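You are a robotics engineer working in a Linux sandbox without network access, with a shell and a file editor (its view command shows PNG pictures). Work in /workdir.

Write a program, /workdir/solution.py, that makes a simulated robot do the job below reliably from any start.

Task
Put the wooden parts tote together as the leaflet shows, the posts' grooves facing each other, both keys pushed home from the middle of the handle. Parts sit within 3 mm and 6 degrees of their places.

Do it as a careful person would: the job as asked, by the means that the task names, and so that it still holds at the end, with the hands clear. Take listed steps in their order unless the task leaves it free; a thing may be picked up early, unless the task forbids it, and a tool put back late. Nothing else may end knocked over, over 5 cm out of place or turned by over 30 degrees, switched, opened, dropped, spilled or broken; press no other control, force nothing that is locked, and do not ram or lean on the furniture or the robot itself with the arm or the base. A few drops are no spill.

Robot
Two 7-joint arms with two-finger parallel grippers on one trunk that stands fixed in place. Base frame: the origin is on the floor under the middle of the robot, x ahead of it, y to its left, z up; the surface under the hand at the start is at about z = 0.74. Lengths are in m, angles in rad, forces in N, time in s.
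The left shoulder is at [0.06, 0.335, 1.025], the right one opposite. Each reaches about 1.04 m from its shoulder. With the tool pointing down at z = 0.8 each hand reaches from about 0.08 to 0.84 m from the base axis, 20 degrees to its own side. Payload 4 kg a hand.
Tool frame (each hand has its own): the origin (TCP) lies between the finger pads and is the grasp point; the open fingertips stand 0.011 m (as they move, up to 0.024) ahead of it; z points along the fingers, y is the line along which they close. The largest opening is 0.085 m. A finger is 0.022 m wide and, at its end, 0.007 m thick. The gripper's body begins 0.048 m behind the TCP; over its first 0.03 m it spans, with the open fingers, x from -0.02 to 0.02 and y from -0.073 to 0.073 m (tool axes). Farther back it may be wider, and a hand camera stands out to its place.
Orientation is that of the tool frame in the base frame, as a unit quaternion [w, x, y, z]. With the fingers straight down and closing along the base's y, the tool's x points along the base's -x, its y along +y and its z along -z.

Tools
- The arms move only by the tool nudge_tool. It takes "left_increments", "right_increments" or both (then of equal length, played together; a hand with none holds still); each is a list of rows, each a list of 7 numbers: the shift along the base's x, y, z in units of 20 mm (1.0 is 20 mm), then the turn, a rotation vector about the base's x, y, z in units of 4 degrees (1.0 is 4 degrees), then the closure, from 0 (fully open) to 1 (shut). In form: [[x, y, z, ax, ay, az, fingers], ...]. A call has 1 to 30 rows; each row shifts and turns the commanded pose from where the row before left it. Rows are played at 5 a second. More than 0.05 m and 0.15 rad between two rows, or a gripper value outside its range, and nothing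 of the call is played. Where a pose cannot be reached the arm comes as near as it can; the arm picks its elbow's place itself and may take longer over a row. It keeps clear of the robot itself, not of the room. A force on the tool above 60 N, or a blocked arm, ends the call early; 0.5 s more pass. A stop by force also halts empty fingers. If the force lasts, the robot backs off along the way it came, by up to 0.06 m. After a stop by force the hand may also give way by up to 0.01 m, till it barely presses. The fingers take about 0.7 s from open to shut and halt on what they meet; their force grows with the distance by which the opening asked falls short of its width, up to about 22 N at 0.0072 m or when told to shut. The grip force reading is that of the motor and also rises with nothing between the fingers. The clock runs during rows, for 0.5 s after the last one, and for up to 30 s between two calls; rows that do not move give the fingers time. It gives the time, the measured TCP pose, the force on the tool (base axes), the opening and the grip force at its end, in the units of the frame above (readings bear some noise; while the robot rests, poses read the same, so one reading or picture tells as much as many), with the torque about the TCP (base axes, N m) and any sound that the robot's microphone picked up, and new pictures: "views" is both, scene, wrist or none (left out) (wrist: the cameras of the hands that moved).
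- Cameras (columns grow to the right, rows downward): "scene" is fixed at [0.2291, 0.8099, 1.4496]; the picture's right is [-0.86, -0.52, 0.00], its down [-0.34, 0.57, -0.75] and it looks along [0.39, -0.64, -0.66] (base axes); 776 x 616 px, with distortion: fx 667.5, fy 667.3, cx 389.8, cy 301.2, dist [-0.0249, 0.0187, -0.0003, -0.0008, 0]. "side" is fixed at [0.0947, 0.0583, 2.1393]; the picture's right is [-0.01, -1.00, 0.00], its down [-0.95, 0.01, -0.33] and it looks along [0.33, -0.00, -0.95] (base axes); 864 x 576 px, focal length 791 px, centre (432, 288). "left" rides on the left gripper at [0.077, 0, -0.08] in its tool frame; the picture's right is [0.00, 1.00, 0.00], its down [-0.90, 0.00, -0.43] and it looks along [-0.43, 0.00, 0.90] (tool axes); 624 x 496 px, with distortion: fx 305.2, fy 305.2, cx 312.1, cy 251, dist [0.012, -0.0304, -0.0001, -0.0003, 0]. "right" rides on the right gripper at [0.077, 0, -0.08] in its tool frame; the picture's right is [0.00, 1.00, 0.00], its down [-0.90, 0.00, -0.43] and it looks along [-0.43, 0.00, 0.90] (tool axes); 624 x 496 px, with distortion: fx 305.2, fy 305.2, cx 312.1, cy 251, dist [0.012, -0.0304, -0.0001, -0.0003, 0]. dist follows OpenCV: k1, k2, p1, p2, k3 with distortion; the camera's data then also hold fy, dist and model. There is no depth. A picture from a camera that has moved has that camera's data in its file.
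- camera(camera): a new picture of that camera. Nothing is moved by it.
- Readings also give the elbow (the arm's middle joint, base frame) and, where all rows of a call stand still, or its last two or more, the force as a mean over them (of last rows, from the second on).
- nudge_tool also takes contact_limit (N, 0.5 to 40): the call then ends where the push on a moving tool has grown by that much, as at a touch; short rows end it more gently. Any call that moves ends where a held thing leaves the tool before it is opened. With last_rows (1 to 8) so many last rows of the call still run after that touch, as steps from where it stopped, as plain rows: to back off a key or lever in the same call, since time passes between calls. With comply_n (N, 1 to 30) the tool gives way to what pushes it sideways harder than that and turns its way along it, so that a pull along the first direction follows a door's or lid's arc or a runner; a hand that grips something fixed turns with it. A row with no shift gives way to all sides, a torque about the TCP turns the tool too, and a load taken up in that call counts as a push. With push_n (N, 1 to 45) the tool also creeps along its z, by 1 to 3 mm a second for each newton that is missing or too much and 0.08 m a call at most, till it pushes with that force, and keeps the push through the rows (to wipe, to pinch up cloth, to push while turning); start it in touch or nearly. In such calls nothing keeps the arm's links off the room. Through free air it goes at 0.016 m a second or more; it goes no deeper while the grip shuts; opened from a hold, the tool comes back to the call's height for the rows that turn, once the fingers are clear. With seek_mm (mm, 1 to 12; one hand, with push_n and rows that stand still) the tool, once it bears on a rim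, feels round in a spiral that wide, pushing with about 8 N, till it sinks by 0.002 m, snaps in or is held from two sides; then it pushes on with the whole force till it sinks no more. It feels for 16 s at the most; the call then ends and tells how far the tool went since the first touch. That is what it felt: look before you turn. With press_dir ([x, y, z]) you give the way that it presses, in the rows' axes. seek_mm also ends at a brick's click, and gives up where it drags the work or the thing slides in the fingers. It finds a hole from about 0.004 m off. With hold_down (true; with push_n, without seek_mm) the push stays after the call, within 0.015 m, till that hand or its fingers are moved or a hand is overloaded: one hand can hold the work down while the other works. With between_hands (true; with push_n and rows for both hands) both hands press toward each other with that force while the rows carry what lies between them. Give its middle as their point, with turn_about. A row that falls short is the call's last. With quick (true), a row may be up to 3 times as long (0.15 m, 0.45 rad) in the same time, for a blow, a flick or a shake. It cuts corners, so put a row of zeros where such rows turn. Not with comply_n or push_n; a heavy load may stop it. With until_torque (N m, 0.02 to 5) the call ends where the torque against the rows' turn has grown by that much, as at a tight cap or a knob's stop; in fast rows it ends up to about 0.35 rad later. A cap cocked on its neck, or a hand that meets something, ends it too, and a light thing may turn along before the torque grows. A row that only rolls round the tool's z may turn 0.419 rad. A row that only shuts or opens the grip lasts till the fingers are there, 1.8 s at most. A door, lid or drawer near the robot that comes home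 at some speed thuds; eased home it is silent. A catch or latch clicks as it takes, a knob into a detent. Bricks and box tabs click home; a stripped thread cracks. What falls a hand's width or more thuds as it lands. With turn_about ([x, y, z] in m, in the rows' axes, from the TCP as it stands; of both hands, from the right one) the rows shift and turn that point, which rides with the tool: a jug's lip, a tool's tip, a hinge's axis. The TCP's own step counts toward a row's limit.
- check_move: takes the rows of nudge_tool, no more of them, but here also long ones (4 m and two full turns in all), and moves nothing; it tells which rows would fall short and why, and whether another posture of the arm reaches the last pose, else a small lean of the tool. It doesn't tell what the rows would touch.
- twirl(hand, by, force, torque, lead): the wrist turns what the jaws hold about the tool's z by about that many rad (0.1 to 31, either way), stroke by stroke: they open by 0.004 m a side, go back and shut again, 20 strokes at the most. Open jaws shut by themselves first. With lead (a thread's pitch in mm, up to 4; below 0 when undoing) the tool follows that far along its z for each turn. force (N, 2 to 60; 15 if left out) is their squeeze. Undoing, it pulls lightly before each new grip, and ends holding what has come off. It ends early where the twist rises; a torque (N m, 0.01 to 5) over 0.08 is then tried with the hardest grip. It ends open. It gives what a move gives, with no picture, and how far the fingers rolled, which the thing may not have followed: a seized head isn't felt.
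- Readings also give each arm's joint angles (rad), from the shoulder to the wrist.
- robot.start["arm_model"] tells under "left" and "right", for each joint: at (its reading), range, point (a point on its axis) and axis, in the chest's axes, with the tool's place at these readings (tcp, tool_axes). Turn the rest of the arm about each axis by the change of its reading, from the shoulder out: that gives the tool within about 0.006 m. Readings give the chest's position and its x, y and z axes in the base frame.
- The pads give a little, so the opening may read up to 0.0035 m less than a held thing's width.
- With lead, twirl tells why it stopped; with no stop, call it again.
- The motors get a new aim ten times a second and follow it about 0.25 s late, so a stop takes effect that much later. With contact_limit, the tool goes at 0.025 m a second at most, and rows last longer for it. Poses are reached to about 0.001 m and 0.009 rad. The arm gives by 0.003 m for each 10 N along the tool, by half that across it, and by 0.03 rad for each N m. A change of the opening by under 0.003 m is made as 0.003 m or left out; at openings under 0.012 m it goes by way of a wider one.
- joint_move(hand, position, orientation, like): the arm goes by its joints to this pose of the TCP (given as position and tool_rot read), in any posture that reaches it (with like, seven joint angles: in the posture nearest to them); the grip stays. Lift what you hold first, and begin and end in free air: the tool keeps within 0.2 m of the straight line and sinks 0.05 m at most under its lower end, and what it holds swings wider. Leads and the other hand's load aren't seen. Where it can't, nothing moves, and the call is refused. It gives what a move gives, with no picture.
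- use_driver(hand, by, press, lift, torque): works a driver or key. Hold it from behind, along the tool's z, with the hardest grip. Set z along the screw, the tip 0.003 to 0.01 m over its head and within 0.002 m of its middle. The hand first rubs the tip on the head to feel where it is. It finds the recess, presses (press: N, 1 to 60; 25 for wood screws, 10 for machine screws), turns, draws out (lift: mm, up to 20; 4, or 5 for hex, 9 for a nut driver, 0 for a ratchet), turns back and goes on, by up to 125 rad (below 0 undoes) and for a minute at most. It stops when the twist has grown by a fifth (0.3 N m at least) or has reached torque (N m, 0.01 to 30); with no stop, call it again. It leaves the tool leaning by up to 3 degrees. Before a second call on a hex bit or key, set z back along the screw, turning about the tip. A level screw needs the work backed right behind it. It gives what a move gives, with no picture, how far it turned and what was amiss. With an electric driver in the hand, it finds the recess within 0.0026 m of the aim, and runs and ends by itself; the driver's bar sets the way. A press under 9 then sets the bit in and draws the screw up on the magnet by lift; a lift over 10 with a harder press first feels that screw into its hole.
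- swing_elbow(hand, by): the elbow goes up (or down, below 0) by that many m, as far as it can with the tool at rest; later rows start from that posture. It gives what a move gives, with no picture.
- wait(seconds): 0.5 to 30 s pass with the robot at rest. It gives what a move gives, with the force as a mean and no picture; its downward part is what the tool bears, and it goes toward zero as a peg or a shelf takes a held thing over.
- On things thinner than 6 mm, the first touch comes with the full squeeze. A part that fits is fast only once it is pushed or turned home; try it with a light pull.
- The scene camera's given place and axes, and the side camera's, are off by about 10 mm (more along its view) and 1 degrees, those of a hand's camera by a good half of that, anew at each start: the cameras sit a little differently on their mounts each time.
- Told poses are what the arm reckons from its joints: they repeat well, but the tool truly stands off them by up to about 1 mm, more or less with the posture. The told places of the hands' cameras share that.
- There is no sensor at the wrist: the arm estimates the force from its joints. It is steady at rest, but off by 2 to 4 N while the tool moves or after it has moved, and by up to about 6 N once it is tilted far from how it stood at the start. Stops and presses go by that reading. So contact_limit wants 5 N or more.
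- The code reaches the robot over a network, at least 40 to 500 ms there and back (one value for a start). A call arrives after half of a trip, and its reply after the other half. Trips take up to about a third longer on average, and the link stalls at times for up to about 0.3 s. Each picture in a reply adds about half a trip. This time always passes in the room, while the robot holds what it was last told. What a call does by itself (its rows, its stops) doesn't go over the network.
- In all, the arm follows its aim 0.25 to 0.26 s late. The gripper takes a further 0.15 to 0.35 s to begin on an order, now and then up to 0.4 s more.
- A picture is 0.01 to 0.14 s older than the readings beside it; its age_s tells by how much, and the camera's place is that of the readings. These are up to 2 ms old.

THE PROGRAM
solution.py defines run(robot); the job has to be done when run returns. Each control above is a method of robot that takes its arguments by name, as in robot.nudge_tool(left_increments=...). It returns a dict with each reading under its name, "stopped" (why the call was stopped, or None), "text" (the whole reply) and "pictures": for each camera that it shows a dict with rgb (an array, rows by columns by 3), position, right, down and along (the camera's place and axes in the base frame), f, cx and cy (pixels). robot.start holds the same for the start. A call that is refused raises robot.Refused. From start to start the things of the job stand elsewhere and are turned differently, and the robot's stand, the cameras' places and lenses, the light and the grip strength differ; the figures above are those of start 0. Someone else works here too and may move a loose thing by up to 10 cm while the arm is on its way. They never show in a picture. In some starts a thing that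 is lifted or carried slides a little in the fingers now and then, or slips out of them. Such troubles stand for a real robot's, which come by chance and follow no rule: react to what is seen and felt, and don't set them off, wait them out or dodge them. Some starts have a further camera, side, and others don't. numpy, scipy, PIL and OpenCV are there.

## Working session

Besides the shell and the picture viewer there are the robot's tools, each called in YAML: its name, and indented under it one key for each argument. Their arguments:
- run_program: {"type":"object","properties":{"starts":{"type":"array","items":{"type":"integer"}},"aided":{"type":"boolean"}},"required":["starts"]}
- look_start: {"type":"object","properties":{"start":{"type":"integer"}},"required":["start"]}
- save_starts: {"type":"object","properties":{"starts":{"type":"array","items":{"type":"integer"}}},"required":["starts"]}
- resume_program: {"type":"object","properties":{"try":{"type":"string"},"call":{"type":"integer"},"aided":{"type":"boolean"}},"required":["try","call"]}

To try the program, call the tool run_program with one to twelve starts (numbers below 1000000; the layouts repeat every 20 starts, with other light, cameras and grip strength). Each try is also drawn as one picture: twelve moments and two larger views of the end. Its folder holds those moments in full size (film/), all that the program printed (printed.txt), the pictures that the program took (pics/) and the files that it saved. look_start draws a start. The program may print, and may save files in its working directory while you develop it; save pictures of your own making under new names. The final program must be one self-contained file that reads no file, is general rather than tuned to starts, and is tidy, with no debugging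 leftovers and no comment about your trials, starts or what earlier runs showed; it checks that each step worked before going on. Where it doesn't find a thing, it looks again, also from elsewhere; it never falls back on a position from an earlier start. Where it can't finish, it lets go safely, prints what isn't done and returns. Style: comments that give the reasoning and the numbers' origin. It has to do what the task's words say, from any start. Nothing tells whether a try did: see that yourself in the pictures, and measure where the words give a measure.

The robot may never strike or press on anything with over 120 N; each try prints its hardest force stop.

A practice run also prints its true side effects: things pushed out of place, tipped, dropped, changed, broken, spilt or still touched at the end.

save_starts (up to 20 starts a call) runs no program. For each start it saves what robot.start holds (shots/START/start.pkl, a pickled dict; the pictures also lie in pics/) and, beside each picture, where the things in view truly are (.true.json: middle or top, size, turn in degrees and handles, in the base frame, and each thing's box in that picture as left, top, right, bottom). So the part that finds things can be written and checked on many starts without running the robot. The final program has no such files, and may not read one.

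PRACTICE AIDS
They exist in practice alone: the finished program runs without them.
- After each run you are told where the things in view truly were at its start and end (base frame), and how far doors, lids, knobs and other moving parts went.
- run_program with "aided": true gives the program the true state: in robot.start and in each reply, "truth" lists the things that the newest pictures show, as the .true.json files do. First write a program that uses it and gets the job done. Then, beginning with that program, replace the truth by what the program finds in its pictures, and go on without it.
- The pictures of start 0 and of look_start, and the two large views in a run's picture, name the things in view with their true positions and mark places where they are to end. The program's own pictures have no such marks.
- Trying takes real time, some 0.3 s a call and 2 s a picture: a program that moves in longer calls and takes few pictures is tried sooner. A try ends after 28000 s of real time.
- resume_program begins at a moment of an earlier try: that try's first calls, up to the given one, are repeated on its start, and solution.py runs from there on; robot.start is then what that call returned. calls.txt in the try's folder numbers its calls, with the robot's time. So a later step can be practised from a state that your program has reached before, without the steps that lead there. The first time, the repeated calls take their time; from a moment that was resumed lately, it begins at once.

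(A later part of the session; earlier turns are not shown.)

run_program:
  starts: [50,59,40,49,45,48,52,53,57,58]
  aided: true

```text
start 50: the program ran to its end; ended at 958 s after 508 calls; force stops 0; side effects: tote post3 is still touched; picture: runs/017_start50/film.png
truly, at the start (base frame, m): grooved post middle [0.485, -0.22, 0.807], turned -90.0 degrees; grooved post middle [0.485, -0.28, 0.807], turned 0.0 degrees; grooved post middle [0.485, -0.34, 0.807], turned -90.0 degrees; grooved post middle [0.485, -0.4, 0.807], turned -180.0 degrees; long divider middle [0.715, 0.255, 0.787], turned -90.0 degrees; tall end panel middle [0.715, -0.235, 0.839], turned -90.0 degrees; side panel middle [0.66, 0.255, 0.793], turned -90.0 degrees; top rail middle [0.535, 0.255, 0.766], turned -90.0 degrees; handle key middle [0.586, -0.345, 0.762], turned 0.0 degrees; tall end panel middle [0.715, -0.375, 0.839], turned -90.0 degrees; side panel middle [0.605, 0.255, 0.793], turned -90.0 degrees; top rail middle [0.475, 0.255, 0.766], turned -90.0 degrees; handle key middle [0.452, -0.462, 0.748], turned 121.0 degrees; short divider middle [0.65, -0.235, 0.784], turned -90.0 degrees; short divider middle [0.65, -0.375, 0.784], turned -90.0 degrees; short divider middle [0.585, -0.235, 0.784], turned -90.0 degrees
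truly, at the end (base frame, m): grooved post middle [0.555, 0.075, 0.811], turned -90.0 degrees; grooved post middle [0.676, -0.135, 0.811], turned 90.0 degrees; grooved post middle [0.675, 0.075, 0.811], turned -180.0 degrees; grooved post middle [0.554, -0.135, 0.823], turned 90.0 degrees; long divider middle [0.715, 0.255, 0.787], turned -90.0 degrees; tall end panel middle [0.715, -0.235, 0.839], turned -90.0 degrees; side panel middle [0.66, 0.255, 0.793], turned -90.0 degrees; top rail middle [0.535, 0.255, 0.766], turned -90.0 degrees; handle key middle [0.586, -0.345, 0.762], turned 0.0 degrees; tall end panel middle [0.715, -0.375, 0.839], turned -90.0 degrees; side panel middle [0.605, 0.255, 0.793], turned -90.0 degrees; top rail middle [0.475, 0.255, 0.766], turned -90.0 degrees; handle key middle [0.452, -0.462, 0.748], turned 121.0 degrees; short divider middle [0.65, -0.235, 0.784], turned -90.0 degrees; short divider middle [0.65, -0.375, 0.784], turned -90.0 degrees; short divider middle [0.585, -0.235, 0.784], turned -90.0 degrees
Setback: the post slipped out (on purpose).
Setback: the post would not go in.
Setback: the post would not go in.
Setback: the post would not go in.
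Setback: the post would not go in.
Setback: the left hand has no clear way.
Setback: the left hand has no clear way.
Setback: the left hand has no clear way.
Setback: the left hand has no clear way.
Setback: the left hand has no clear way.
Setback: the left hand has no clear way.
Setback: the left hand has no clear way.
Setback: the left hand has no clear way.
Setback: the left hand has no clear way.
Setback: the left hand has no clear way.
Setback: the left hand has no clear way.
Setback: the left hand has no clear way.
Setback: the left hand has no clear way.
Setback: the left hand has no clear way.
Setback: the left hand has no clear way.
Setback: the left hand has no clear way.
Setback: the left hand has no clear way.
Setback: the left hand has no clear way.
Setback: the left hand has no clear way.
Setback: the left hand has no clear way.
Setback: the left hand has no clear way.
Setback: the left hand has no clear way.
Setback: the left hand has no clear way.
Setback: the left hand has no clear way.
Stopped: the post could not be set in.
Stopped: the left hand has no clear way.
Not set in: post, long divider, end panel, end panel, side panel, side panel, short divider, short divider, short divider, top rail, top rail, handle, key, key

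start 59: the program ran to its end; ended at 2496 s after 1387 calls; force stops 0; side effects: none; picture: runs/017_start59/film.png
truly, at the start (base frame, m): grooved post middle [0.385, -0.12, 0.807], turned -90.0 degrees; grooved post middle [0.385, -0.18, 0.807], turned 0.0 degrees; grooved post middle [0.385, -0.24, 0.807], turned -90.0 degrees; grooved post middle [0.385, -0.3, 0.807], turned 180.0 degrees; long divider middle [0.615, 0.355, 0.787], turned -90.0 degrees; tall end panel middle [0.615, -0.135, 0.839], turned -90.0 degrees; side panel middle [0.56, 0.355, 0.793], turned -90.0 degrees; top rail middle [0.435, 0.355, 0.766], turned -90.0 degrees; handle key middle [0.341, -0.235, 0.762], turned 145.0 degrees; tall end panel middle [0.615, -0.275, 0.839], turned -90.0 degrees; side panel middle [0.505, 0.355, 0.793], turned -90.0 degrees; top rail middle [0.375, 0.355, 0.766], turned -90.0 degrees; handle key middle [0.395, -0.347, 0.753], turned 28.0 degrees; short divider middle [0.55, -0.135, 0.784], turned -90.0 degrees; short divider middle [0.55, -0.275, 0.784], turned -90.0 degrees; short divider middle [0.485, -0.135, 0.784], turned -90.0 degrees
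truly, at the end (base frame, m): grooved post middle [0.455, 0.175, 0.811], turned -89.0 degrees; grooved post middle [0.455, -0.035, 0.811], turned 1.0 degrees; grooved post middle [0.575, 0.175, 0.811], turned -180.0 degrees; grooved post middle [0.575, -0.035, 0.811], turned 90.0 degrees; long divider middle [0.515, 0.07, 0.799], turned -90.0 degrees; tall end panel middle [0.515, 0.175, 0.857], turned -180.0 degrees; side panel middle [0.455, 0.069, 0.811], turned 90.0 degrees; top rail middle [0.576, 0.07, 0.856], turned -90.0 degrees; handle key middle [0.341, -0.235, 0.762], turned 145.0 degrees; tall end panel middle [0.515, -0.035, 0.857], turned 0.0 degrees; side panel middle [0.575, 0.07, 0.811], turned -90.0 degrees; top rail middle [0.455, 0.07, 0.856], turned -90.0 degrees; handle key middle [0.398, -0.346, 0.748], turned 22.0 degrees; short divider middle [0.515, 0.019, 0.802], turned 180.0 degrees; short divider middle [0.515, 0.122, 0.802], turned 0.0 degrees; short divider middle [0.515, 0.071, 0.802], turned 0.0 degrees
Setback: the post slipped out of the fingers.
Setback: the long divider slipped out (on purpose).
Setback: the end panel slipped out (on purpose).
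Setback: the short divider slipped out (on purpose).
Setback: the top rail slipped out (on purpose).
Setback: the handle slipped out (on purpose).
Setback: no hand can take the key where it lies.
 (most recent call last):
  File "<string>", line 25, in _f
  File "solution.py", line 2185, in fetch
    raise Trouble(f'no hand can take the {seat.kind.name} where it lies')
<run_path>.Trouble: no hand can take the key where it lies

During handling of the above exception, another exception occurred:

Traceback (most recent call last):
  File "solution.py", line 2321, in run
    _run(_Robot(robot))
    ~~~~^^^^^^^^^^^^^^^
  File "solution.py", line 2257, in run
    stage()
    ~~~~~^^
  File "solution.py", line 2232, in build
    self.advance(seat)
    ~~~~~~~~~~~~^^^^^^
  File "<string>", line 48, in _a
  File "solution.py", line 2216, in advance
    self.fetch(seat, parts)
    ~~~~~~~~~~^^^^^^^^^^^^^
  File "<string>", line 29, in _f
SystemError: no hand can take the key where it lies

start 40: the program ran to its end; ended at 3544 s after 2176 calls; force stops 0; side effects: none; picture: runs/017_start40/film.png
truly, at the start (base frame, m): grooved post middle [0.485, -0.07, 0.807], turned -90.0 degrees; grooved post middle [0.485, -0.13, 0.807], turned 0.0 degrees; grooved post middle [0.485, -0.19, 0.807], turned -90.0 degrees; grooved post middle [0.485, -0.25, 0.807], turned -180.0 degrees; long divider middle [0.715, 0.405, 0.787], turned -90.0 degrees; tall end panel middle [0.715, -0.085, 0.839], turned -90.0 degrees; side panel middle [0.66, 0.405, 0.793], turned -90.0 degrees; top rail middle [0.535, 0.405, 0.766], turned -90.0 degrees; handle key middle [0.587, -0.231, 0.762], turned 36.0 degrees; tall end panel middle [0.715, -0.225, 0.839], turned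 -90.0 degrees; side panel middle [0.605, 0.405, 0.793], turned -90.0 degrees; top rail middle [0.475, 0.405, 0.766], turned -90.0 degrees; handle key middle [0.493, -0.319, 0.748], turned 36.0 degrees; short divider middle [0.65, -0.085, 0.784], turned -90.0 degrees; short divider middle [0.65, -0.225, 0.784], turned -90.0 degrees; short divider middle [0.585, -0.085, 0.784], turned -90.0 degrees
truly, at the end (base frame, m): grooved post middle [0.675, 0.225, 0.811], turned -180.0 degrees; grooved post middle [0.555, 0.015, 0.811], turned 0.0 degrees; grooved post middle [0.555, 0.225, 0.811], turned -90.0 degrees; grooved post middle [0.675, 0.015, 0.811], turned 90.0 degrees; long divider middle [0.615, 0.121, 0.799], turned -90.0 degrees; tall end panel middle [0.616, 0.225, 0.857], turned 180.0 degrees; side panel middle [0.555, 0.121, 0.811], turned -90.0 degrees; top rail middle [0.535, 0.405, 0.766], turned -90.0 degrees; handle key middle [0.587, -0.231, 0.762], turned 36.0 degrees; tall end panel middle [0.616, 0.015, 0.857], turned 180.0 degrees; side panel middle [0.676, 0.12, 0.811], turned 90.0 degrees; top rail middle [0.475, 0.405, 0.766], turned -90.0 degrees; handle key middle [0.493, -0.319, 0.748], turned 36.0 degrees; short divider middle [0.619, 0.118, 0.84], turned -143.0 degrees; short divider middle [0.616, 0.07, 0.802], turned 0.0 degrees; short divider middle [0.615, 0.172, 0.802], turned -180.0 degrees
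Setback: the post slipped out (on purpose).
Setback: the post is not where it was.
Setback: the post slipped out (on purpose).
Setback: the side panel slipped out (on purpose).
Setback: the short divider slipped out (on purpose).
Setback: the short divider would not go in.
Setback: the short divider would not go in.
Setback: the short divider would not go in.
Setback: the short divider would not go in.
Setback: the short divider is not where it was.
Setback: the short divider slipped out (on purpose).
Setback: stopped in row 4 (right hand): the arm was blocked (upper arm on something outside); the commanded pose is now the measured one.
Stopped: no short divider was found on the table.
Not set in: short divider, top rail, top rail, handle, key, key

start 49: the program ran to its end; ended at 1842 s after 1019 calls; force stops 0; side effects: none; picture: runs/017_start49/film.png
truly, at the start (base frame, m): grooved post middle [0.385, -0.17, 0.807], turned -90.0 degrees; grooved post middle [0.385, -0.23, 0.807], turned 0.0 degrees; grooved post middle [0.385, -0.29, 0.807], turned -90.0 degrees; grooved post middle [0.385, -0.35, 0.807], turned 180.0 degrees; long divider middle [0.615, 0.305, 0.787], turned -90.0 degrees; tall end panel middle [0.615, -0.185, 0.839], turned -90.0 degrees; side panel middle [0.56, 0.305, 0.793], turned -90.0 degrees; top rail middle [0.435, 0.305, 0.766], turned -90.0 degrees; handle key middle [0.486, -0.295, 0.762], turned 0.0 degrees; tall end panel middle [0.615, -0.325, 0.839], turned -90.0 degrees; side panel middle [0.505, 0.305, 0.793], turned -90.0 degrees; top rail middle [0.375, 0.305, 0.766], turned -90.0 degrees; handle key middle [0.486, -0.355, 0.762], turned 0.0 degrees; short divider middle [0.55, -0.185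, 0.784], turned -90.0 degrees; short divider middle [0.55, -0.325, 0.784], turned -90.0 degrees; short divider middle [0.485, -0.185, 0.784], turned -90.0 degrees
truly, at the end (base frame, m): grooved post middle [0.455, 0.125, 0.811], turned -90.0 degrees; grooved post middle [0.455, -0.085, 0.811], turned 0.0 degrees; grooved post middle [0.575, 0.125, 0.811], turned 180.0 degrees; grooved post middle [0.575, -0.085, 0.811], turned 90.0 degrees; long divider middle [0.521, 0.041, 0.805], turned 103.0 degrees; tall end panel middle [0.615, -0.185, 0.839], turned -90.0 degrees; side panel middle [0.56, 0.305, 0.793], turned -90.0 degrees; top rail middle [0.435, 0.305, 0.766], turned -90.0 degrees; handle key middle [0.486, -0.295, 0.762], turned 0.0 degrees; tall end panel middle [0.615, -0.325, 0.839], turned -90.0 degrees; side panel middle [0.505, 0.305, 0.793], turned -90.0 degrees; top rail middle [0.375, 0.305, 0.766], turned -90.0 degrees; handle key middle [0.486, -0.355, 0.762], turned 0.0 degrees; short divider middle [0.55, -0.185, 0.784], turned -90.0 degrees; short divider middle [0.55, -0.325, 0.784], turned -90.0 degrees; short divider middle [0.485, -0.185, 0.784], turned -90.0 degrees
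Setback: the long divider slipped out (on purpose).
Stopped: no long divider was found on the table.
Not set in: long divider, end panel, end panel, side panel, side panel, short divider, short divider, short divider, top rail, top rail, handle, key, key

start 45: the program ran to its end; ended at 462 s after 306 calls; force stops 0; side effects: none; picture: runs/017_start45/film.png
truly, at the start (base frame, m): grooved post middle [0.435, -0.17, 0.807], turned -90.0 degrees; grooved post middle [0.435, -0.23, 0.807], turned 0.0 degrees; grooved post middle [0.435, -0.29, 0.807], turned -90.0 degrees; grooved post middle [0.435, -0.35, 0.807], turned -180.0 degrees; long divider middle [0.665, 0.305, 0.787], turned -90.0 degrees; tall end panel middle [0.665, -0.185, 0.839], turned -90.0 degrees; side panel middle [0.61, 0.305, 0.793], turned -90.0 degrees; top rail middle [0.485, 0.305, 0.766], turned -90.0 degrees; handle key middle [0.536, -0.295, 0.762], turned 0.0 degrees; tall end panel middle [0.665, -0.325, 0.839], turned -90.0 degrees; side panel middle [0.555, 0.305, 0.793], turned -90.0 degrees; top rail middle [0.425, 0.305, 0.766], turned -90.0 degrees; handle key middle [0.434, -0.412, 0.748], turned -94.0 degrees; short divider middle [0.6, -0.185, 0.784], turned -90.0 degrees; short divider middle [0.6, -0.325, 0.784], turned -90.0 degrees; short divider middle [0.535, -0.185, 0.784], turned -90.0 degrees
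truly, at the end (base frame, m): grooved post middle [0.505, 0.125, 0.811], turned -90.0 degrees; grooved post middle [0.625, -0.084, 0.811], turned 90.0 degrees; grooved post middle [0.583, 0.219, 0.77], turned 7.0 degrees; grooved post middle [0.625, 0.125, 0.811], turned 180.0 degrees; long divider middle [0.665, 0.305, 0.787], turned -90.0 degrees; tall end panel middle [0.665, -0.185, 0.839], turned -90.0 degrees; side panel middle [0.612, 0.306, 0.794], turned -90.0 degrees; top rail middle [0.485, 0.305, 0.766], turned -90.0 degrees; handle key middle [0.536, -0.295, 0.762], turned 0.0 degrees; tall end panel middle [0.665, -0.325, 0.839], turned -90.0 degrees; side panel middle [0.555, 0.305, 0.793], turned -90.0 degrees; top rail middle [0.425, 0.305, 0.766], turned -90.0 degrees; handle key middle [0.434, -0.412, 0.748], turned -94.0 degrees; short divider middle [0.6, -0.185, 0.784], turned -90.0 degrees; short divider middle [0.6, -0.325, 0.784], turned -90.0 degrees; short divider middle [0.535, -0.185, 0.784], turned -90.0 degrees
Setback: the post slipped out of the fingers.
Setback: no hand can take the post where it lies.
most recent call last):
  File "<string>", line 25, in _f
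  File "solution.py", line 2185, in fetch
    raise Trouble(f'no hand can take the {seat.kind.name} where it lies')
<run_path>.Trouble: no hand can take the post where it lies

During handling of the above exception, another exception occurred:

Traceback (most recent call last):
  File "solution.py", line 2321, in run
    _run(_Robot(robot))
    ~~~~^^^^^^^^^^^^^^^
  File "solution.py", line 2257, in run
    stage()
    ~~~~~^^
  File "solution.py", line 2232, in build
    self.advance(seat)
    ~~~~~~~~~~~~^^^^^^
  File "<string>", line 48, in _a
  File "solution.py", line 2216, in advance
    self.fetch(seat, parts)
    ~~~~~~~~~~^^^^^^^^^^^^^
  File "<string>", line 29, in _f
SystemError: no hand can take the post where it lies

start 48: the program ran to its end; ended at 11424 s after 7283 calls; force stops 0; side effects: none; picture: runs/017_start48/film.png
truly, at the start (base frame, m): grooved post middle [0.535, -0.17, 0.807], turned -90.0 degrees; grooved post middle [0.535, -0.23, 0.807], turned 0.0 degrees; grooved post middle [0.535, -0.29, 0.807], turned -90.0 degrees; grooved post middle [0.535, -0.35, 0.807], turned -180.0 degrees; long divider middle [0.765, 0.305, 0.787], turned -90.0 degrees; tall end panel middle [0.765, -0.185, 0.839], turned -90.0 degrees; side panel middle [0.71, 0.305, 0.793], turned -90.0 degrees; top rail middle [0.585, 0.305, 0.766], turned -90.0 degrees; handle key middle [0.636, -0.295, 0.762], turned 0.0 degrees; tall end panel middle [0.765, -0.325, 0.839], turned -90.0 degrees; side panel middle [0.655, 0.305, 0.793], turned -90.0 degrees; top rail middle [0.525, 0.305, 0.766], turned -90.0 degrees; handle key middle [0.494, -0.4, 0.757], turned 139.0 degrees; short divider middle [0.7, -0.185, 0.784], turned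 -90.0 degrees; short divider middle [0.7, -0.325, 0.784], turned -90.0 degrees; short divider middle [0.635, -0.185, 0.784], turned -90.0 degrees
truly, at the end (base frame, m): grooved post middle [0.605, 0.125, 0.811], turned -90.0 degrees; grooved post middle [0.723, -0.085, 0.812], turned 90.0 degrees; grooved post middle [0.725, 0.126, 0.811], turned -180.0 degrees; grooved post middle [0.605, -0.085, 0.811], turned 0.0 degrees; long divider middle [0.665, 0.02, 0.799], turned -90.0 degrees; tall end panel middle [0.744, -0.019, 0.804], turned 155.0 degrees; side panel middle [0.71, 0.305, 0.793], turned -90.0 degrees; top rail middle [0.585, 0.305, 0.766], turned -90.0 degrees; handle key middle [0.636, -0.295, 0.762], turned 0.0 degrees; tall end panel middle [0.666, 0.126, 0.857], turned -180.0 degrees; side panel middle [0.655, 0.305, 0.793], turned -90.0 degrees; top rail middle [0.525, 0.305, 0.766], turned -90.0 degrees; handle key middle [0.494, -0.401, 0.756], turned 140.0 degrees; short divider middle [0.702, -0.185, 0.784], turned -90.0 degrees; short divider middle [0.7, -0.325, 0.784], turned -90.0 degrees; short divider middle [0.635, -0.185, 0.784], turned -90.0 degrees
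Setback: the post slipped out (on purpose).
Setback: the post is not where it was.
Setback: the end panel slipped out (on purpose).
Setback: the left hand fell short.
Setback: the left hand fell short.
Setback: the left hand fell short.
Setback: the left hand fell short.
Setback: the left hand fell short.
Setback: the left hand fell short.
Setback: the left hand fell short.
Setback: the left hand fell short.
Setback: the left hand fell short.
Setback: the left hand fell short.
Setback: the left hand fell short.
Setback: the left hand fell short.
Setback: the left hand fell short.
Setback: the left hand fell short.
Setback: the left hand fell short.
Setback: the left hand fell short.
Setback: the left hand fell short.
Setback: the left hand fell short.
Setback: the left hand fell short.
Setback: the left hand fell short.
Setback: the left hand fell short.
Setback: the left hand fell short.
Setback: the left hand fell short.
Setback: the left hand fell short.
Setback: the left hand fell short.
Setback: the left hand fell short.
Setback: the left hand fell short.
Setback: the left hand fell short.
Setback: the left hand fell short.
Setback: the left hand fell short.
Stopped: the end panel could not be set in.
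Not set in: end panel, side panel, side panel, short divider, short divider, short divider, top rail, top rail, handle, key, key

start 52: the program ran to its end; ended at 1499 s after 1013 calls; force stops 0; side effects: none; picture: runs/017_start52/film.png
truly, at the start (base frame, m): grooved post middle [0.435, -0.12, 0.807], turned -90.0 degrees; grooved post middle [0.435, -0.18, 0.807], turned 0.0 degrees; grooved post middle [0.435, -0.24, 0.807], turned -90.0 degrees; grooved post middle [0.435, -0.3, 0.807], turned -180.0 degrees; long divider middle [0.665, 0.355, 0.787], turned -90.0 degrees; tall end panel middle [0.665, -0.135, 0.839], turned -90.0 degrees; side panel middle [0.61, 0.355, 0.793], turned -90.0 degrees; top rail middle [0.485, 0.355, 0.766], turned -90.0 degrees; handle key middle [0.536, -0.245, 0.762], turned 0.0 degrees; tall end panel middle [0.665, -0.275, 0.839], turned -90.0 degrees; side panel middle [0.555, 0.355, 0.793], turned -90.0 degrees; top rail middle [0.425, 0.355, 0.766], turned -90.0 degrees; handle key middle [0.536, -0.305, 0.762], turned 0.0 degrees; short divider middle [0.6, -0.135, 0.784], turned -90.0 degrees; short divider middle [0.6, -0.275, 0.784], turned -90.0 degrees; short divider middle [0.535, -0.135, 0.784], turned -90.0 degrees
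truly, at the end (base frame, m): grooved post middle [0.505, -0.035, 0.811], turned 0.0 degrees; grooved post middle [0.505, 0.175, 0.811], turned -90.0 degrees; grooved post middle [0.625, 0.176, 0.811], turned 180.0 degrees; grooved post middle [0.625, -0.035, 0.811], turned 90.0 degrees; long divider middle [0.536, 0.081, 0.775], turned -101.0 degrees; tall end panel middle [0.665, -0.135, 0.839], turned -90.0 degrees; side panel middle [0.61, 0.355, 0.793], turned -90.0 degrees; top rail middle [0.485, 0.355, 0.766], turned -90.0 degrees; handle key middle [0.536, -0.245, 0.762], turned 0.0 degrees; tall end panel middle [0.665, -0.275, 0.839], turned -90.0 degrees; side panel middle [0.555, 0.355, 0.793], turned -90.0 degrees; top rail middle [0.425, 0.355, 0.766], turned -90.0 degrees; handle key middle [0.536, -0.305, 0.762], turned 0.0 degrees; short divider middle [0.6, -0.135, 0.784], turned -90.0 degrees; short divider middle [0.6, -0.275, 0.784], turned -90.0 degrees; short divider middle [0.535, -0.135, 0.784], turned -90.0 degrees
Setback: the long divider slipped out of the fingers.
Setback: stopped in row 5 (right hand): the arm was blocked (upper arm on something outside); the commanded pose is now the measured one.
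Stopped: no long divider was found on the table.
Not set in: long divider, end panel, end panel, side panel, side panel, short divider, short divider, short divider, top rail, top rail, handle, key, key

start 53: the program ran to its end; ended at 1350 s after 715 calls; force stops 0; side effects: none; picture: runs/017_start53/film.png
truly, at the start (base frame, m): grooved post middle [0.335, -0.17, 0.807], turned -90.0 degrees; grooved post middle [0.335, -0.23, 0.807], turned 0.0 degrees; grooved post middle [0.335, -0.29, 0.807], turned -90.0 degrees; grooved post middle [0.335, -0.35, 0.807], turned -180.0 degrees; long divider middle [0.565, 0.305, 0.787], turned -90.0 degrees; tall end panel middle [0.565, -0.185, 0.839], turned -90.0 degrees; side panel middle [0.51, 0.305, 0.793], turned -90.0 degrees; top rail middle [0.385, 0.305, 0.766], turned -90.0 degrees; handle key middle [0.415, -0.284, 0.762], turned 161.0 degrees; tall end panel middle [0.565, -0.325, 0.839], turned -90.0 degrees; side panel middle [0.455, 0.305, 0.793], turned -90.0 degrees; top rail middle [0.325, 0.305, 0.766], turned -90.0 degrees; handle key middle [0.377, -0.416, 0.748], turned -41.0 degrees; short divider middle [0.5, -0.185, 0.784], turned -90.0 degrees; short divider middle [0.5, -0.325, 0.784], turned -90.0 degrees; short divider middle [0.435, -0.185, 0.784], turned -90.0 degrees
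truly, at the end (base frame, m): grooved post middle [0.405, 0.126, 0.811], turned -90.0 degrees; grooved post middle [0.525, 0.125, 0.811], turned 180.0 degrees; grooved post middle [0.405, -0.085, 0.811], turned 0.0 degrees; grooved post middle [0.525, -0.085, 0.811], turned 90.0 degrees; long divider middle [0.465, 0.021, 0.799], turned 90.0 degrees; tall end panel middle [0.465, 0.126, 0.857], turned 180.0 degrees; side panel middle [0.51, 0.305, 0.793], turned -90.0 degrees; top rail middle [0.385, 0.305, 0.766], turned -90.0 degrees; handle key middle [0.415, -0.284, 0.762], turned 161.0 degrees; tall end panel middle [0.639, 0.093, 0.773], turned 14.0 degrees; side panel middle [0.455, 0.305, 0.793], turned -90.0 degrees; top rail middle [0.325, 0.305, 0.766], turned -90.0 degrees; handle key middle [0.377, -0.416, 0.748], turned -41.0 degrees; short divider middle [0.5, -0.185, 0.784], turned -90.0 degrees; short divider middle [0.5, -0.325, 0.784], turned -90.0 degrees; short divider middle [0.435, -0.185, 0.784], turned -90.0 degrees
Setback: the long divider slipped out (on purpose).
Setback: the long divider is not where it was.
Setback: the end panel slipped out (on purpose).
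Setback: the long divider does not stand straight.
Setback: the end panel is not where it was.
Setback: the end panel is not where it was.
Setback: no hand can take the end panel where it lies.
t call last):
  File "<string>", line 25, in _f
  File "solution.py", line 2185, in fetch
    raise Trouble(f'no hand can take the {seat.kind.name} where it lies')
<run_path>.Trouble: no hand can take the end panel where it lies

During handling of the above exception, another exception occurred:

Traceback (most recent call last):
  File "solution.py", line 2321, in run
    _run(_Robot(robot))
    ~~~~^^^^^^^^^^^^^^^
  File "solution.py", line 2257, in run
    stage()
    ~~~~~^^
  File "solution.py", line 2232, in build
    self.advance(seat)
    ~~~~~~~~~~~~^^^^^^
  File "<string>", line 48, in _a
  File "solution.py", line 2216, in advance
    self.fetch(seat, parts)
    ~~~~~~~~~~^^^^^^^^^^^^^
  File "<string>", line 29, in _f
SystemError: no hand can take the end panel where it lies

start 57: the program ran to its end; ended at 990 s after 599 calls; force stops 0; side effects: tote post0 is still touched; picture: runs/017_start57/film.png
truly, at the start (base frame, m): grooved post middle [0.335, -0.17, 0.807], turned -90.0 degrees; grooved post middle [0.335, -0.23, 0.807], turned 0.0 degrees; grooved post middle [0.335, -0.29, 0.807], turned -90.0 degrees; grooved post middle [0.335, -0.35, 0.807], turned 180.0 degrees; long divider middle [0.565, 0.305, 0.787], turned -90.0 degrees; tall end panel middle [0.565, -0.185, 0.839], turned -90.0 degrees; side panel middle [0.51, 0.305, 0.793], turned -90.0 degrees; top rail middle [0.385, 0.305, 0.766], turned -90.0 degrees; handle key middle [0.436, -0.295, 0.762], turned 0.0 degrees; tall end panel middle [0.565,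 -0.325, 0.839], turned -90.0 degrees; side panel middle [0.455, 0.305, 0.793], turned -90.0 degrees; top rail middle [0.325, 0.305, 0.766], turned -90.0 degrees; handle key middle [0.355, -0.41, 0.748], turned 171.0 degrees; short divider middle [0.5, -0.185, 0.784], turned -90.0 degrees; short divider middle [0.5, -0.325, 0.784], turned -90.0 degrees; short divider middle [0.435, -0.185, 0.784], turned -90.0 degrees
truly, at the end (base frame, m): grooved post middle [0.405, -0.086, 0.823], turned 90.0 degrees; grooved post middle [0.525, 0.125, 0.811], turned -180.0 degrees; grooved post middle [0.405, 0.125, 0.811], turned -90.0 degrees; grooved post middle [0.525, -0.085, 0.811], turned 90.0 degrees; long divider middle [0.565, 0.305, 0.787], turned -90.0 degrees; tall end panel middle [0.565, -0.185, 0.839], turned -90.0 degrees; side panel middle [0.51, 0.305, 0.793], turned -90.0 degrees; top rail middle [0.385, 0.305, 0.766], turned -90.0 degrees; handle key middle [0.436, -0.295, 0.762], turned 0.0 degrees; tall end panel middle [0.565, -0.325, 0.839], turned -90.0 degrees; side panel middle [0.455, 0.305, 0.793], turned -90.0 degrees; top rail middle [0.325, 0.305, 0.766], turned -90.0 degrees; handle key middle [0.355, -0.41, 0.748], turned 171.0 degrees; short divider middle [0.5, -0.185, 0.784], turned -90.0 degrees; short divider middle [0.5, -0.325, 0.784], turned -90.0 degrees; short divider middle [0.435, -0.185, 0.784], turned -90.0 degrees
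Setback: the post slipped out (on purpose).
Setback: the post is not where it was.
Setback: the post would not go in.
Setback: the post would not go in.
Setback: the post would not go in.
Setback: the post would not go in.
Setback: the left hand has no clear way.
Setback: the left hand has no clear way.
Setback: the left hand has no clear way.
Setback: the left hand has no clear way.
Setback: the left hand has no clear way.
Setback: the left hand has no clear way.
Setback: the left hand has no clear way.
Setback: the left hand has no clear way.
Setback: the left hand has no clear way.
Setback: the left hand has no clear way.
Setback: the left hand has no clear way.
Setback: the left hand has no clear way.
Setback: the left hand has no clear way.
Setback: the left hand has no clear way.
Setback: the left hand has no clear way.
Setback: the left hand has no clear way.
Setback: the left hand has no clear way.
Setback: the left hand has no clear way.
Setback: the left hand has no clear way.
Setback: the left hand has no clear way.
Setback: the left hand has no clear way.
Setback: the left hand has no clear way.
Stopped: the post could not be set in.
Stopped: the left hand has no clear way.
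Not set in: post, long divider, end panel, end panel, side panel, side panel, short divider, short divider, short divider, top rail, top rail, handle, key, key

start 58: the program ran to its end; ended at 2384 s after 1766 calls; force stops 0; side effects: none; picture: runs/017_start58/film.png
truly, at the start (base frame, m): grooved post middle [0.385, -0.12, 0.807], turned -90.0 degrees; grooved post middle [0.385, -0.18, 0.807], turned 0.0 degrees; grooved post middle [0.385, -0.24, 0.807], turned -90.0 degrees; grooved post middle [0.385, -0.3, 0.807], turned -180.0 degrees; long divider middle [0.615, 0.355, 0.787], turned -90.0 degrees; tall end panel middle [0.615, -0.135, 0.839], turned -90.0 degrees; side panel middle [0.56, 0.355, 0.793], turned -90.0 degrees; top rail middle [0.435, 0.355, 0.766], turned -90.0 degrees; handle key middle [0.464, -0.234, 0.762], turned 178.0 degrees; tall end panel middle [0.615, -0.275, 0.839], turned -90.0 degrees; side panel middle [0.505, 0.355, 0.793], turned -90.0 degrees; top rail middle [0.375, 0.355, 0.766], turned -90.0 degrees; handle key middle [0.486, -0.305, 0.762], turned 0.0 degrees; short divider middle [0.55, -0.135, 0.784], turned -90.0 degrees; short divider middle [0.55, -0.275, 0.784], turned -90.0 degrees; short divider middle [0.485, -0.135, 0.784], turned -90.0 degrees
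truly, at the end (base frame, m): grooved post middle [0.454, -0.035, 0.811], turned 90.0 degrees; grooved post middle [0.455, 0.175, 0.811], turned -90.0 degrees; grooved post middle [0.575, 0.175, 0.811], turned 180.0 degrees; grooved post middle [0.575, -0.035, 0.811], turned 90.0 degrees; long divider middle [0.515, 0.07, 0.799], turned -90.0 degrees; tall end panel middle [0.514, 0.175, 0.857], turned 0.0 degrees; side panel middle [0.56, 0.355, 0.793], turned -90.0 degrees; top rail middle [0.435, 0.355, 0.766], turned -90.0 degrees; handle key middle [0.464, -0.234, 0.762], turned 178.0 degrees; tall end panel middle [0.625, -0.279, 0.838], turned -90.0 degrees; side panel middle [0.505, 0.355, 0.793], turned -90.0 degrees; top rail middle [0.375, 0.355, 0.766], turned -90.0 degrees; handle key middle [0.486, -0.305, 0.762], turned 0.0 degrees; short divider middle [0.55, -0.135, 0.784], turned -90.0 degrees; short divider middle [0.55, -0.275, 0.784], turned -90.0 degrees; short divider middle [0.485, -0.135, 0.784], turned -90.0 degrees
Setback: the post slipped out (on purpose).
Setback: the long divider slipped out (on purpose).
Setback: the end panel would not go in.
Setback: the end panel would not go in.
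Setback: the end panel would not go in.
Setback: the end panel would not go in.
Setback: the end panel would not go in.
Setback: the end panel would not go in.
Setback: the end panel would not go in.
Setback: the end panel would not go in.
Setback: the end panel is not where it was.
Setback: the end panel would not go in.
Setback: the end panel would not go in.
Setback: the end panel would not go in.
Setback: the end panel would not go in.
Setback: the end panel would not go in.
Setback: the end panel would not go in.
Setback: the end panel would not go in.
Setback: the end panel would not go in.
Stopped: the end panel could not be set in.
Not set in: end panel, side panel, side panel, short divider, short divider, short divider, top rail, top rail, handle, key, key
```

```bash
cd /workdir; grep -E "UNFLIP|STRAIGHTEN|TIPPED|FLIPPED" runs/017_*/log.txt | cut -c1-140 | awk 'NR<14'; grep -vE "play|borne|slide|candidate" runs/017_start59/log.txt | grep -vE "TRUTH.*(post|divider|panel|rail)" | tail -24 | cut -c1-210; ls runs/017_start59/state* | sort -t_ -k3 -n | tail -4
```

```text
runs/017_start50/log.txt:   1    2.5    play right 2 {'contact_limit': 20} err [-0.2  0.1 -0.1] 0.0 F [-0.3 -0.3  0.4] gap 85.3 swivel 57 ro
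runs/017_start50/log.txt:   2   10.9 UNFLIP right [-49.  35. -69.  65.  33. 100.  80.] 45 -79
runs/017_start53/log.txt: 475  903.9 STRAIGHTEN left [ 0.  0. -1.] [ 0.  0. 62.]
  File "solution.py", line 2185, in fetch
    raise Trouble(f'no hand can take the {seat.kind.name} where it lies')
<run_path>.Trouble: no hand can take the key where it lies

During handling of the above exception, another exception occurred:

Traceback (most recent call last):
  File "solution.py", line 2321, in run
    _run(_Robot(robot))
    ~~~~^^^^^^^^^^^^^^^
  File "solution.py", line 2257, in run
    stage()
    ~~~~~^^
  File "solution.py", line 2232, in build
    self.advance(seat)
    ~~~~~~~~~~~~^^^^^^
  File "<string>", line 48, in _a
  File "solution.py", line 2216, in advance
    self.fetch(seat, parts)
    ~~~~~~~~~~^^^^^^^^^^^^^
  File "<string>", line 29, in _f
SystemError: no hand can take the key where it lies

1387 2494.9 END real 2658 cpu 267
runs/017_start59/state_1323.pkl
runs/017_start59/state_1336.pkl
runs/017_start59/state_1362.pkl
runs/017_start59/state_1387.pkl
```

```bash
cd /workdir && grep -E "^1[23][0-9][0-9] " runs/017_start59/log.txt | grep -vE "play|borne|slide|candidate|poise" | grep -vE "TRUTH.*(post|divider|panel|rail)" | tail -16 | cut -c1-230; cat dev/why.py; cat dev/cover.py
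```

```text
1360 2449.9    raised elbow right 23 swivel -23 -15
1362 2451.8 FOUND key [-116.5 -415.7   -5.9] up [ 1.    0.02 -0.  ] heading 21
1362 2451.8 TRUTH found {'name': 'handle key', 'centre': [0.341, -0.235, 0.762], 'size': [0.038, 0.016, 0.016], 'yaw': 145.0, 'tilt': 0, 'foot_top_z': [0.754, 0.77]}
1362 2451.8 TRUTH found {'name': 'handle key', 'centre': [0.398, -0.346, 0.748], 'size': [0.038, 0.016, 0.016], 'yaw': 22.0, 'tilt': 90, 'foot_top_z': [0.74, 0.756]}
1362 2451.8 TROUBLE no hand can take the key where it lies
1367 2466.1    raised elbow right 9 swivel -18 -18
1368 2466.1   patches key [(-125.0, -418.0, -14.0, 1.07), (-170.0, -308.0, 0.0, 0.44)]
1369 2468.2    raised elbow right 9 swivel -18 -18
1387 2494.9 FOUND key [-116.6 -415.5   -6.1] up [1.   0.01 0.  ] heading 21
1387 2494.9 TRUTH found {'name': 'handle key', 'centre': [0.341, -0.235, 0.762], 'size': [0.038, 0.016, 0.016], 'yaw': 145.0, 'tilt': 0, 'foot_top_z': [0.754, 0.77]}
1387 2494.9 TRUTH found {'name': 'handle key', 'centre': [0.398, -0.346, 0.748], 'size': [0.038, 0.016, 0.016], 'yaw': 22.0, 'tilt': 90, 'foot_top_z': [0.74, 0.756]}
1387 2494.9 FATAL no hand can take the key where it lies
1387 2494.9 TRUTH fatal {'name': 'handle key', 'centre': [0.341, -0.235, 0.762], 'size': [0.038, 0.016, 0.016], 'yaw': 145.0, 'tilt': 0, 'foot_top_z': [0.754, 0.77]}
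1387 2494.9 TRUTH fatal {'name': 'handle key', 'centre': [0.398, -0.346, 0.748], 'size': [0.038, 0.016, 0.016], 'yaw': 22.0, 'tilt': 90, 'foot_top_z': [0.74, 0.756]}
1387 2494.9 Traceback (most recent call last):
1387 2494.9 END real 2658 cpu 267
"""why.py file idx...: counts and a picture for planner failures"""
import sys; args=sys.argv[1:]; sys.argv=['cover','x']
from cover import *
import cv2
def render(job,part,extra=(),az=210,el=50,size=300,dist=420):
    c=carry(part.pose,middle_of(part.kind)); out=carry(turn(Z,az)@turn(Y,-el),X)
    cam=frame(c+dist*out,-Z,-out); things=job.things+[Thing(Kind('h',s,UNKNOWN),Link(SAME)) for s in extra]
    v=View(dict(rgb=np.zeros((size,size,3)),f=size*1.3,cx=size/2,cy=size/2),box(0,0,1,1,-900,-899),Link(cam))
    rays=v.rays(np.argwhere(np.ones((size,size)))[:,::-1].astype(float)); scene,owners=v.scene(things)
    d,b,n=map(np.concatenate,zip(*(cast(scene,r) for r in np.array_split(rays,30))))
    cols=np.array([(255,60,60) if t is part else (90,90,255) if t.kind.name=='h' else [(220,190,130),(130,90,60),(60,110,170),(70,140,110),(170,170,170)][t.kind.colour] for t in things]+[(0,0,0)]*2)
    return np.uint8(cols[owners[b]]*(.55+.45*abs(n@unit(np.array([.5,.7,.5]))))[:,None]).reshape(size,size,3)
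if __name__=='__main__':
  ims=[]
  for a in args:
    f,n=a.split(':'); c=pickle.load(open(f'd{f}.pkl','rb'))[int(n)]; job,part,seat=setup(c)
    g=list(loose_grasps(part,job.obstacles(part))); takes=job.takes([part]); ok=[t for _,t in takes if job.spare(t)]
    print(a,c['kind'],c['kit'],'grasps',len(g),'takes',len(takes),'spare',len(ok),sorted({(t.hand.name,round(t.grasp.width)) for t in ok}),'placings',{p.hand.name for p in job.placings(part,seat,job.hands)})
    im=render(job,part,dist=200 if part.kind is KEY else 380); cv2.putText(im,a,(4,16),0,.5,(255,255,255)); ims.append(im)
  vis.sheet(ims,cols=5)
"""planner coverage over simulated resting poses: cover.py file [indices]"""
import sys,pickle,numpy as np,time
file=sys.argv[1]; idx=list(map(int,sys.argv[2:])); sys.argv=['mock','-1']
from mock import *
KINDS={k.name:k for k in (POST,LONG,END,SIDE,SHORT,RAIL,HANDLE,KEY)}
def setup(c):
    s,k,keys=starts.load(c['start']); m=Mock(s); m.keys=keys; job=m.job=Job(m); job.kit.set(shift(*k,754)); job.easel.links[-1].set(c['easel'])
    job.parts=[]
    for name,pose,seat in c['others']:
        t=Thing(KINDS[name],job.kit,Link(inv(job.kit.pose)@pose,RACK_PLAY)); job.parts.append(t)
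        if seat is not None:
            t.links=(*job.base.links,Link(inv(job.base.pose)@pose,job.seats[seat].play)); t.seat=job.seats[seat]; t.seat.part=t
    part=Thing(KINDS[c['kind']],job.kit,Link(inv(job.kit.pose)@c['pose'],LOOSE_PLAY)); job.parts.append(part)
    for h in job.hands: m.upd(h.name,job.parking(h)); h.read(m.r); h.aim=h.tool
    return job,part,job.seats[c['seat']]
if __name__=='__main__':
    cases=pickle.load(open(file,'rb'))
    for n in idx or range(len(cases)):
        c=cases[n]; job,part,seat=setup(c); t=time.time(); mid=carry(part.own.pose,middle_of(part.kind))
        if mid[2]<-30: print(n,c['kind'],'FLOOR',(inv(job.kit.pose)@c['drop'])[:3,3].round(),flush=True); continue
        take=job.first_take([part],seat); how='NONE'
        if take: how='direct' if any(job.can_place(p) for p in job.plans([(0,take)],seat)) else 'detour'
        print(n,c['kind'],how,'mid',mid.round(),'up',part.pose[2,:3].round(2),take and (take.hand.name,round(take.grasp.width),int(take.grasp.area),round(take.grasp.cost,1)),'t',round(time.time()-t),flush=True)
```

```bash
cd /workdir && ls && wc -l src/*.py && ls dev runs | head -150
```

```text
build.py
crop.py
dev
dump2.py
dumpstarts.py
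lib0.py
mont.py
pics
runs
shots
solution.py
src
start0
tri.py
v
   219 src/00_geometry.py
   153 src/10_kit.py
   322 src/20_vision.py
   173 src/25_loose.py
   271 src/30_arm.py
   357 src/40_cell.py
   766 src/50_job.py
  2261 total
dev:
a1.py
c1.py
c2.py
c3.py
cover.py
crop.py
d1.pkl
d2.pkl
drops.py
e1.py
e2.py
e3.py
e4.py
ed.py
f1.py
f2.py
f3.py
f4.py
fit1.pkl
fit2.pkl
fit3.pkl
fitdims.py
g1.py
g2.py
g3.py
g4.py
g5.py
geo.py
h1.py
h2.py
h3.py
hooks.py
k1.py
k2.py
k3.py
k4.py
k5.py
l1.py
l2.py
l3.py
l4.py
l5.py
mock.py
motiontest.py
o1.py
pmodel.py
replay.py
show.py
sol.py
src_014
src_015
st.py
starts.py
sumry.sh
t1.py
t2.py
t3.py
t4.py
t5.py
vis.py
w1.py
w2.py
why.py
x.sh
x_drop.py
x_fatal.py
x_near.py
x_once.py

runs:
002_start4
003_start9
004_start9
005_start9
006_start9
007_start1
007_start2
008_start1
009_start1
010_start1
011_start13
011_start18
011_start2
011_start4
011_start5
011_start8
012_start2
013_start2
014_start20
014_start23
014_start24
014_start25
014_start27
014_start28
014_start29
014_start30
014_start31
014_start32
014_start37
014_start39
015_start40
015_start41
015_start42
015_start44
015_start45
015_start48
015_start49
015_start50
015_start52
015_start53
015_start57
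015_start58
017_start40
017_start45
017_start48
017_start49
017_start50
017_start52
017_start53
017_start57
017_start58
017_start59
```

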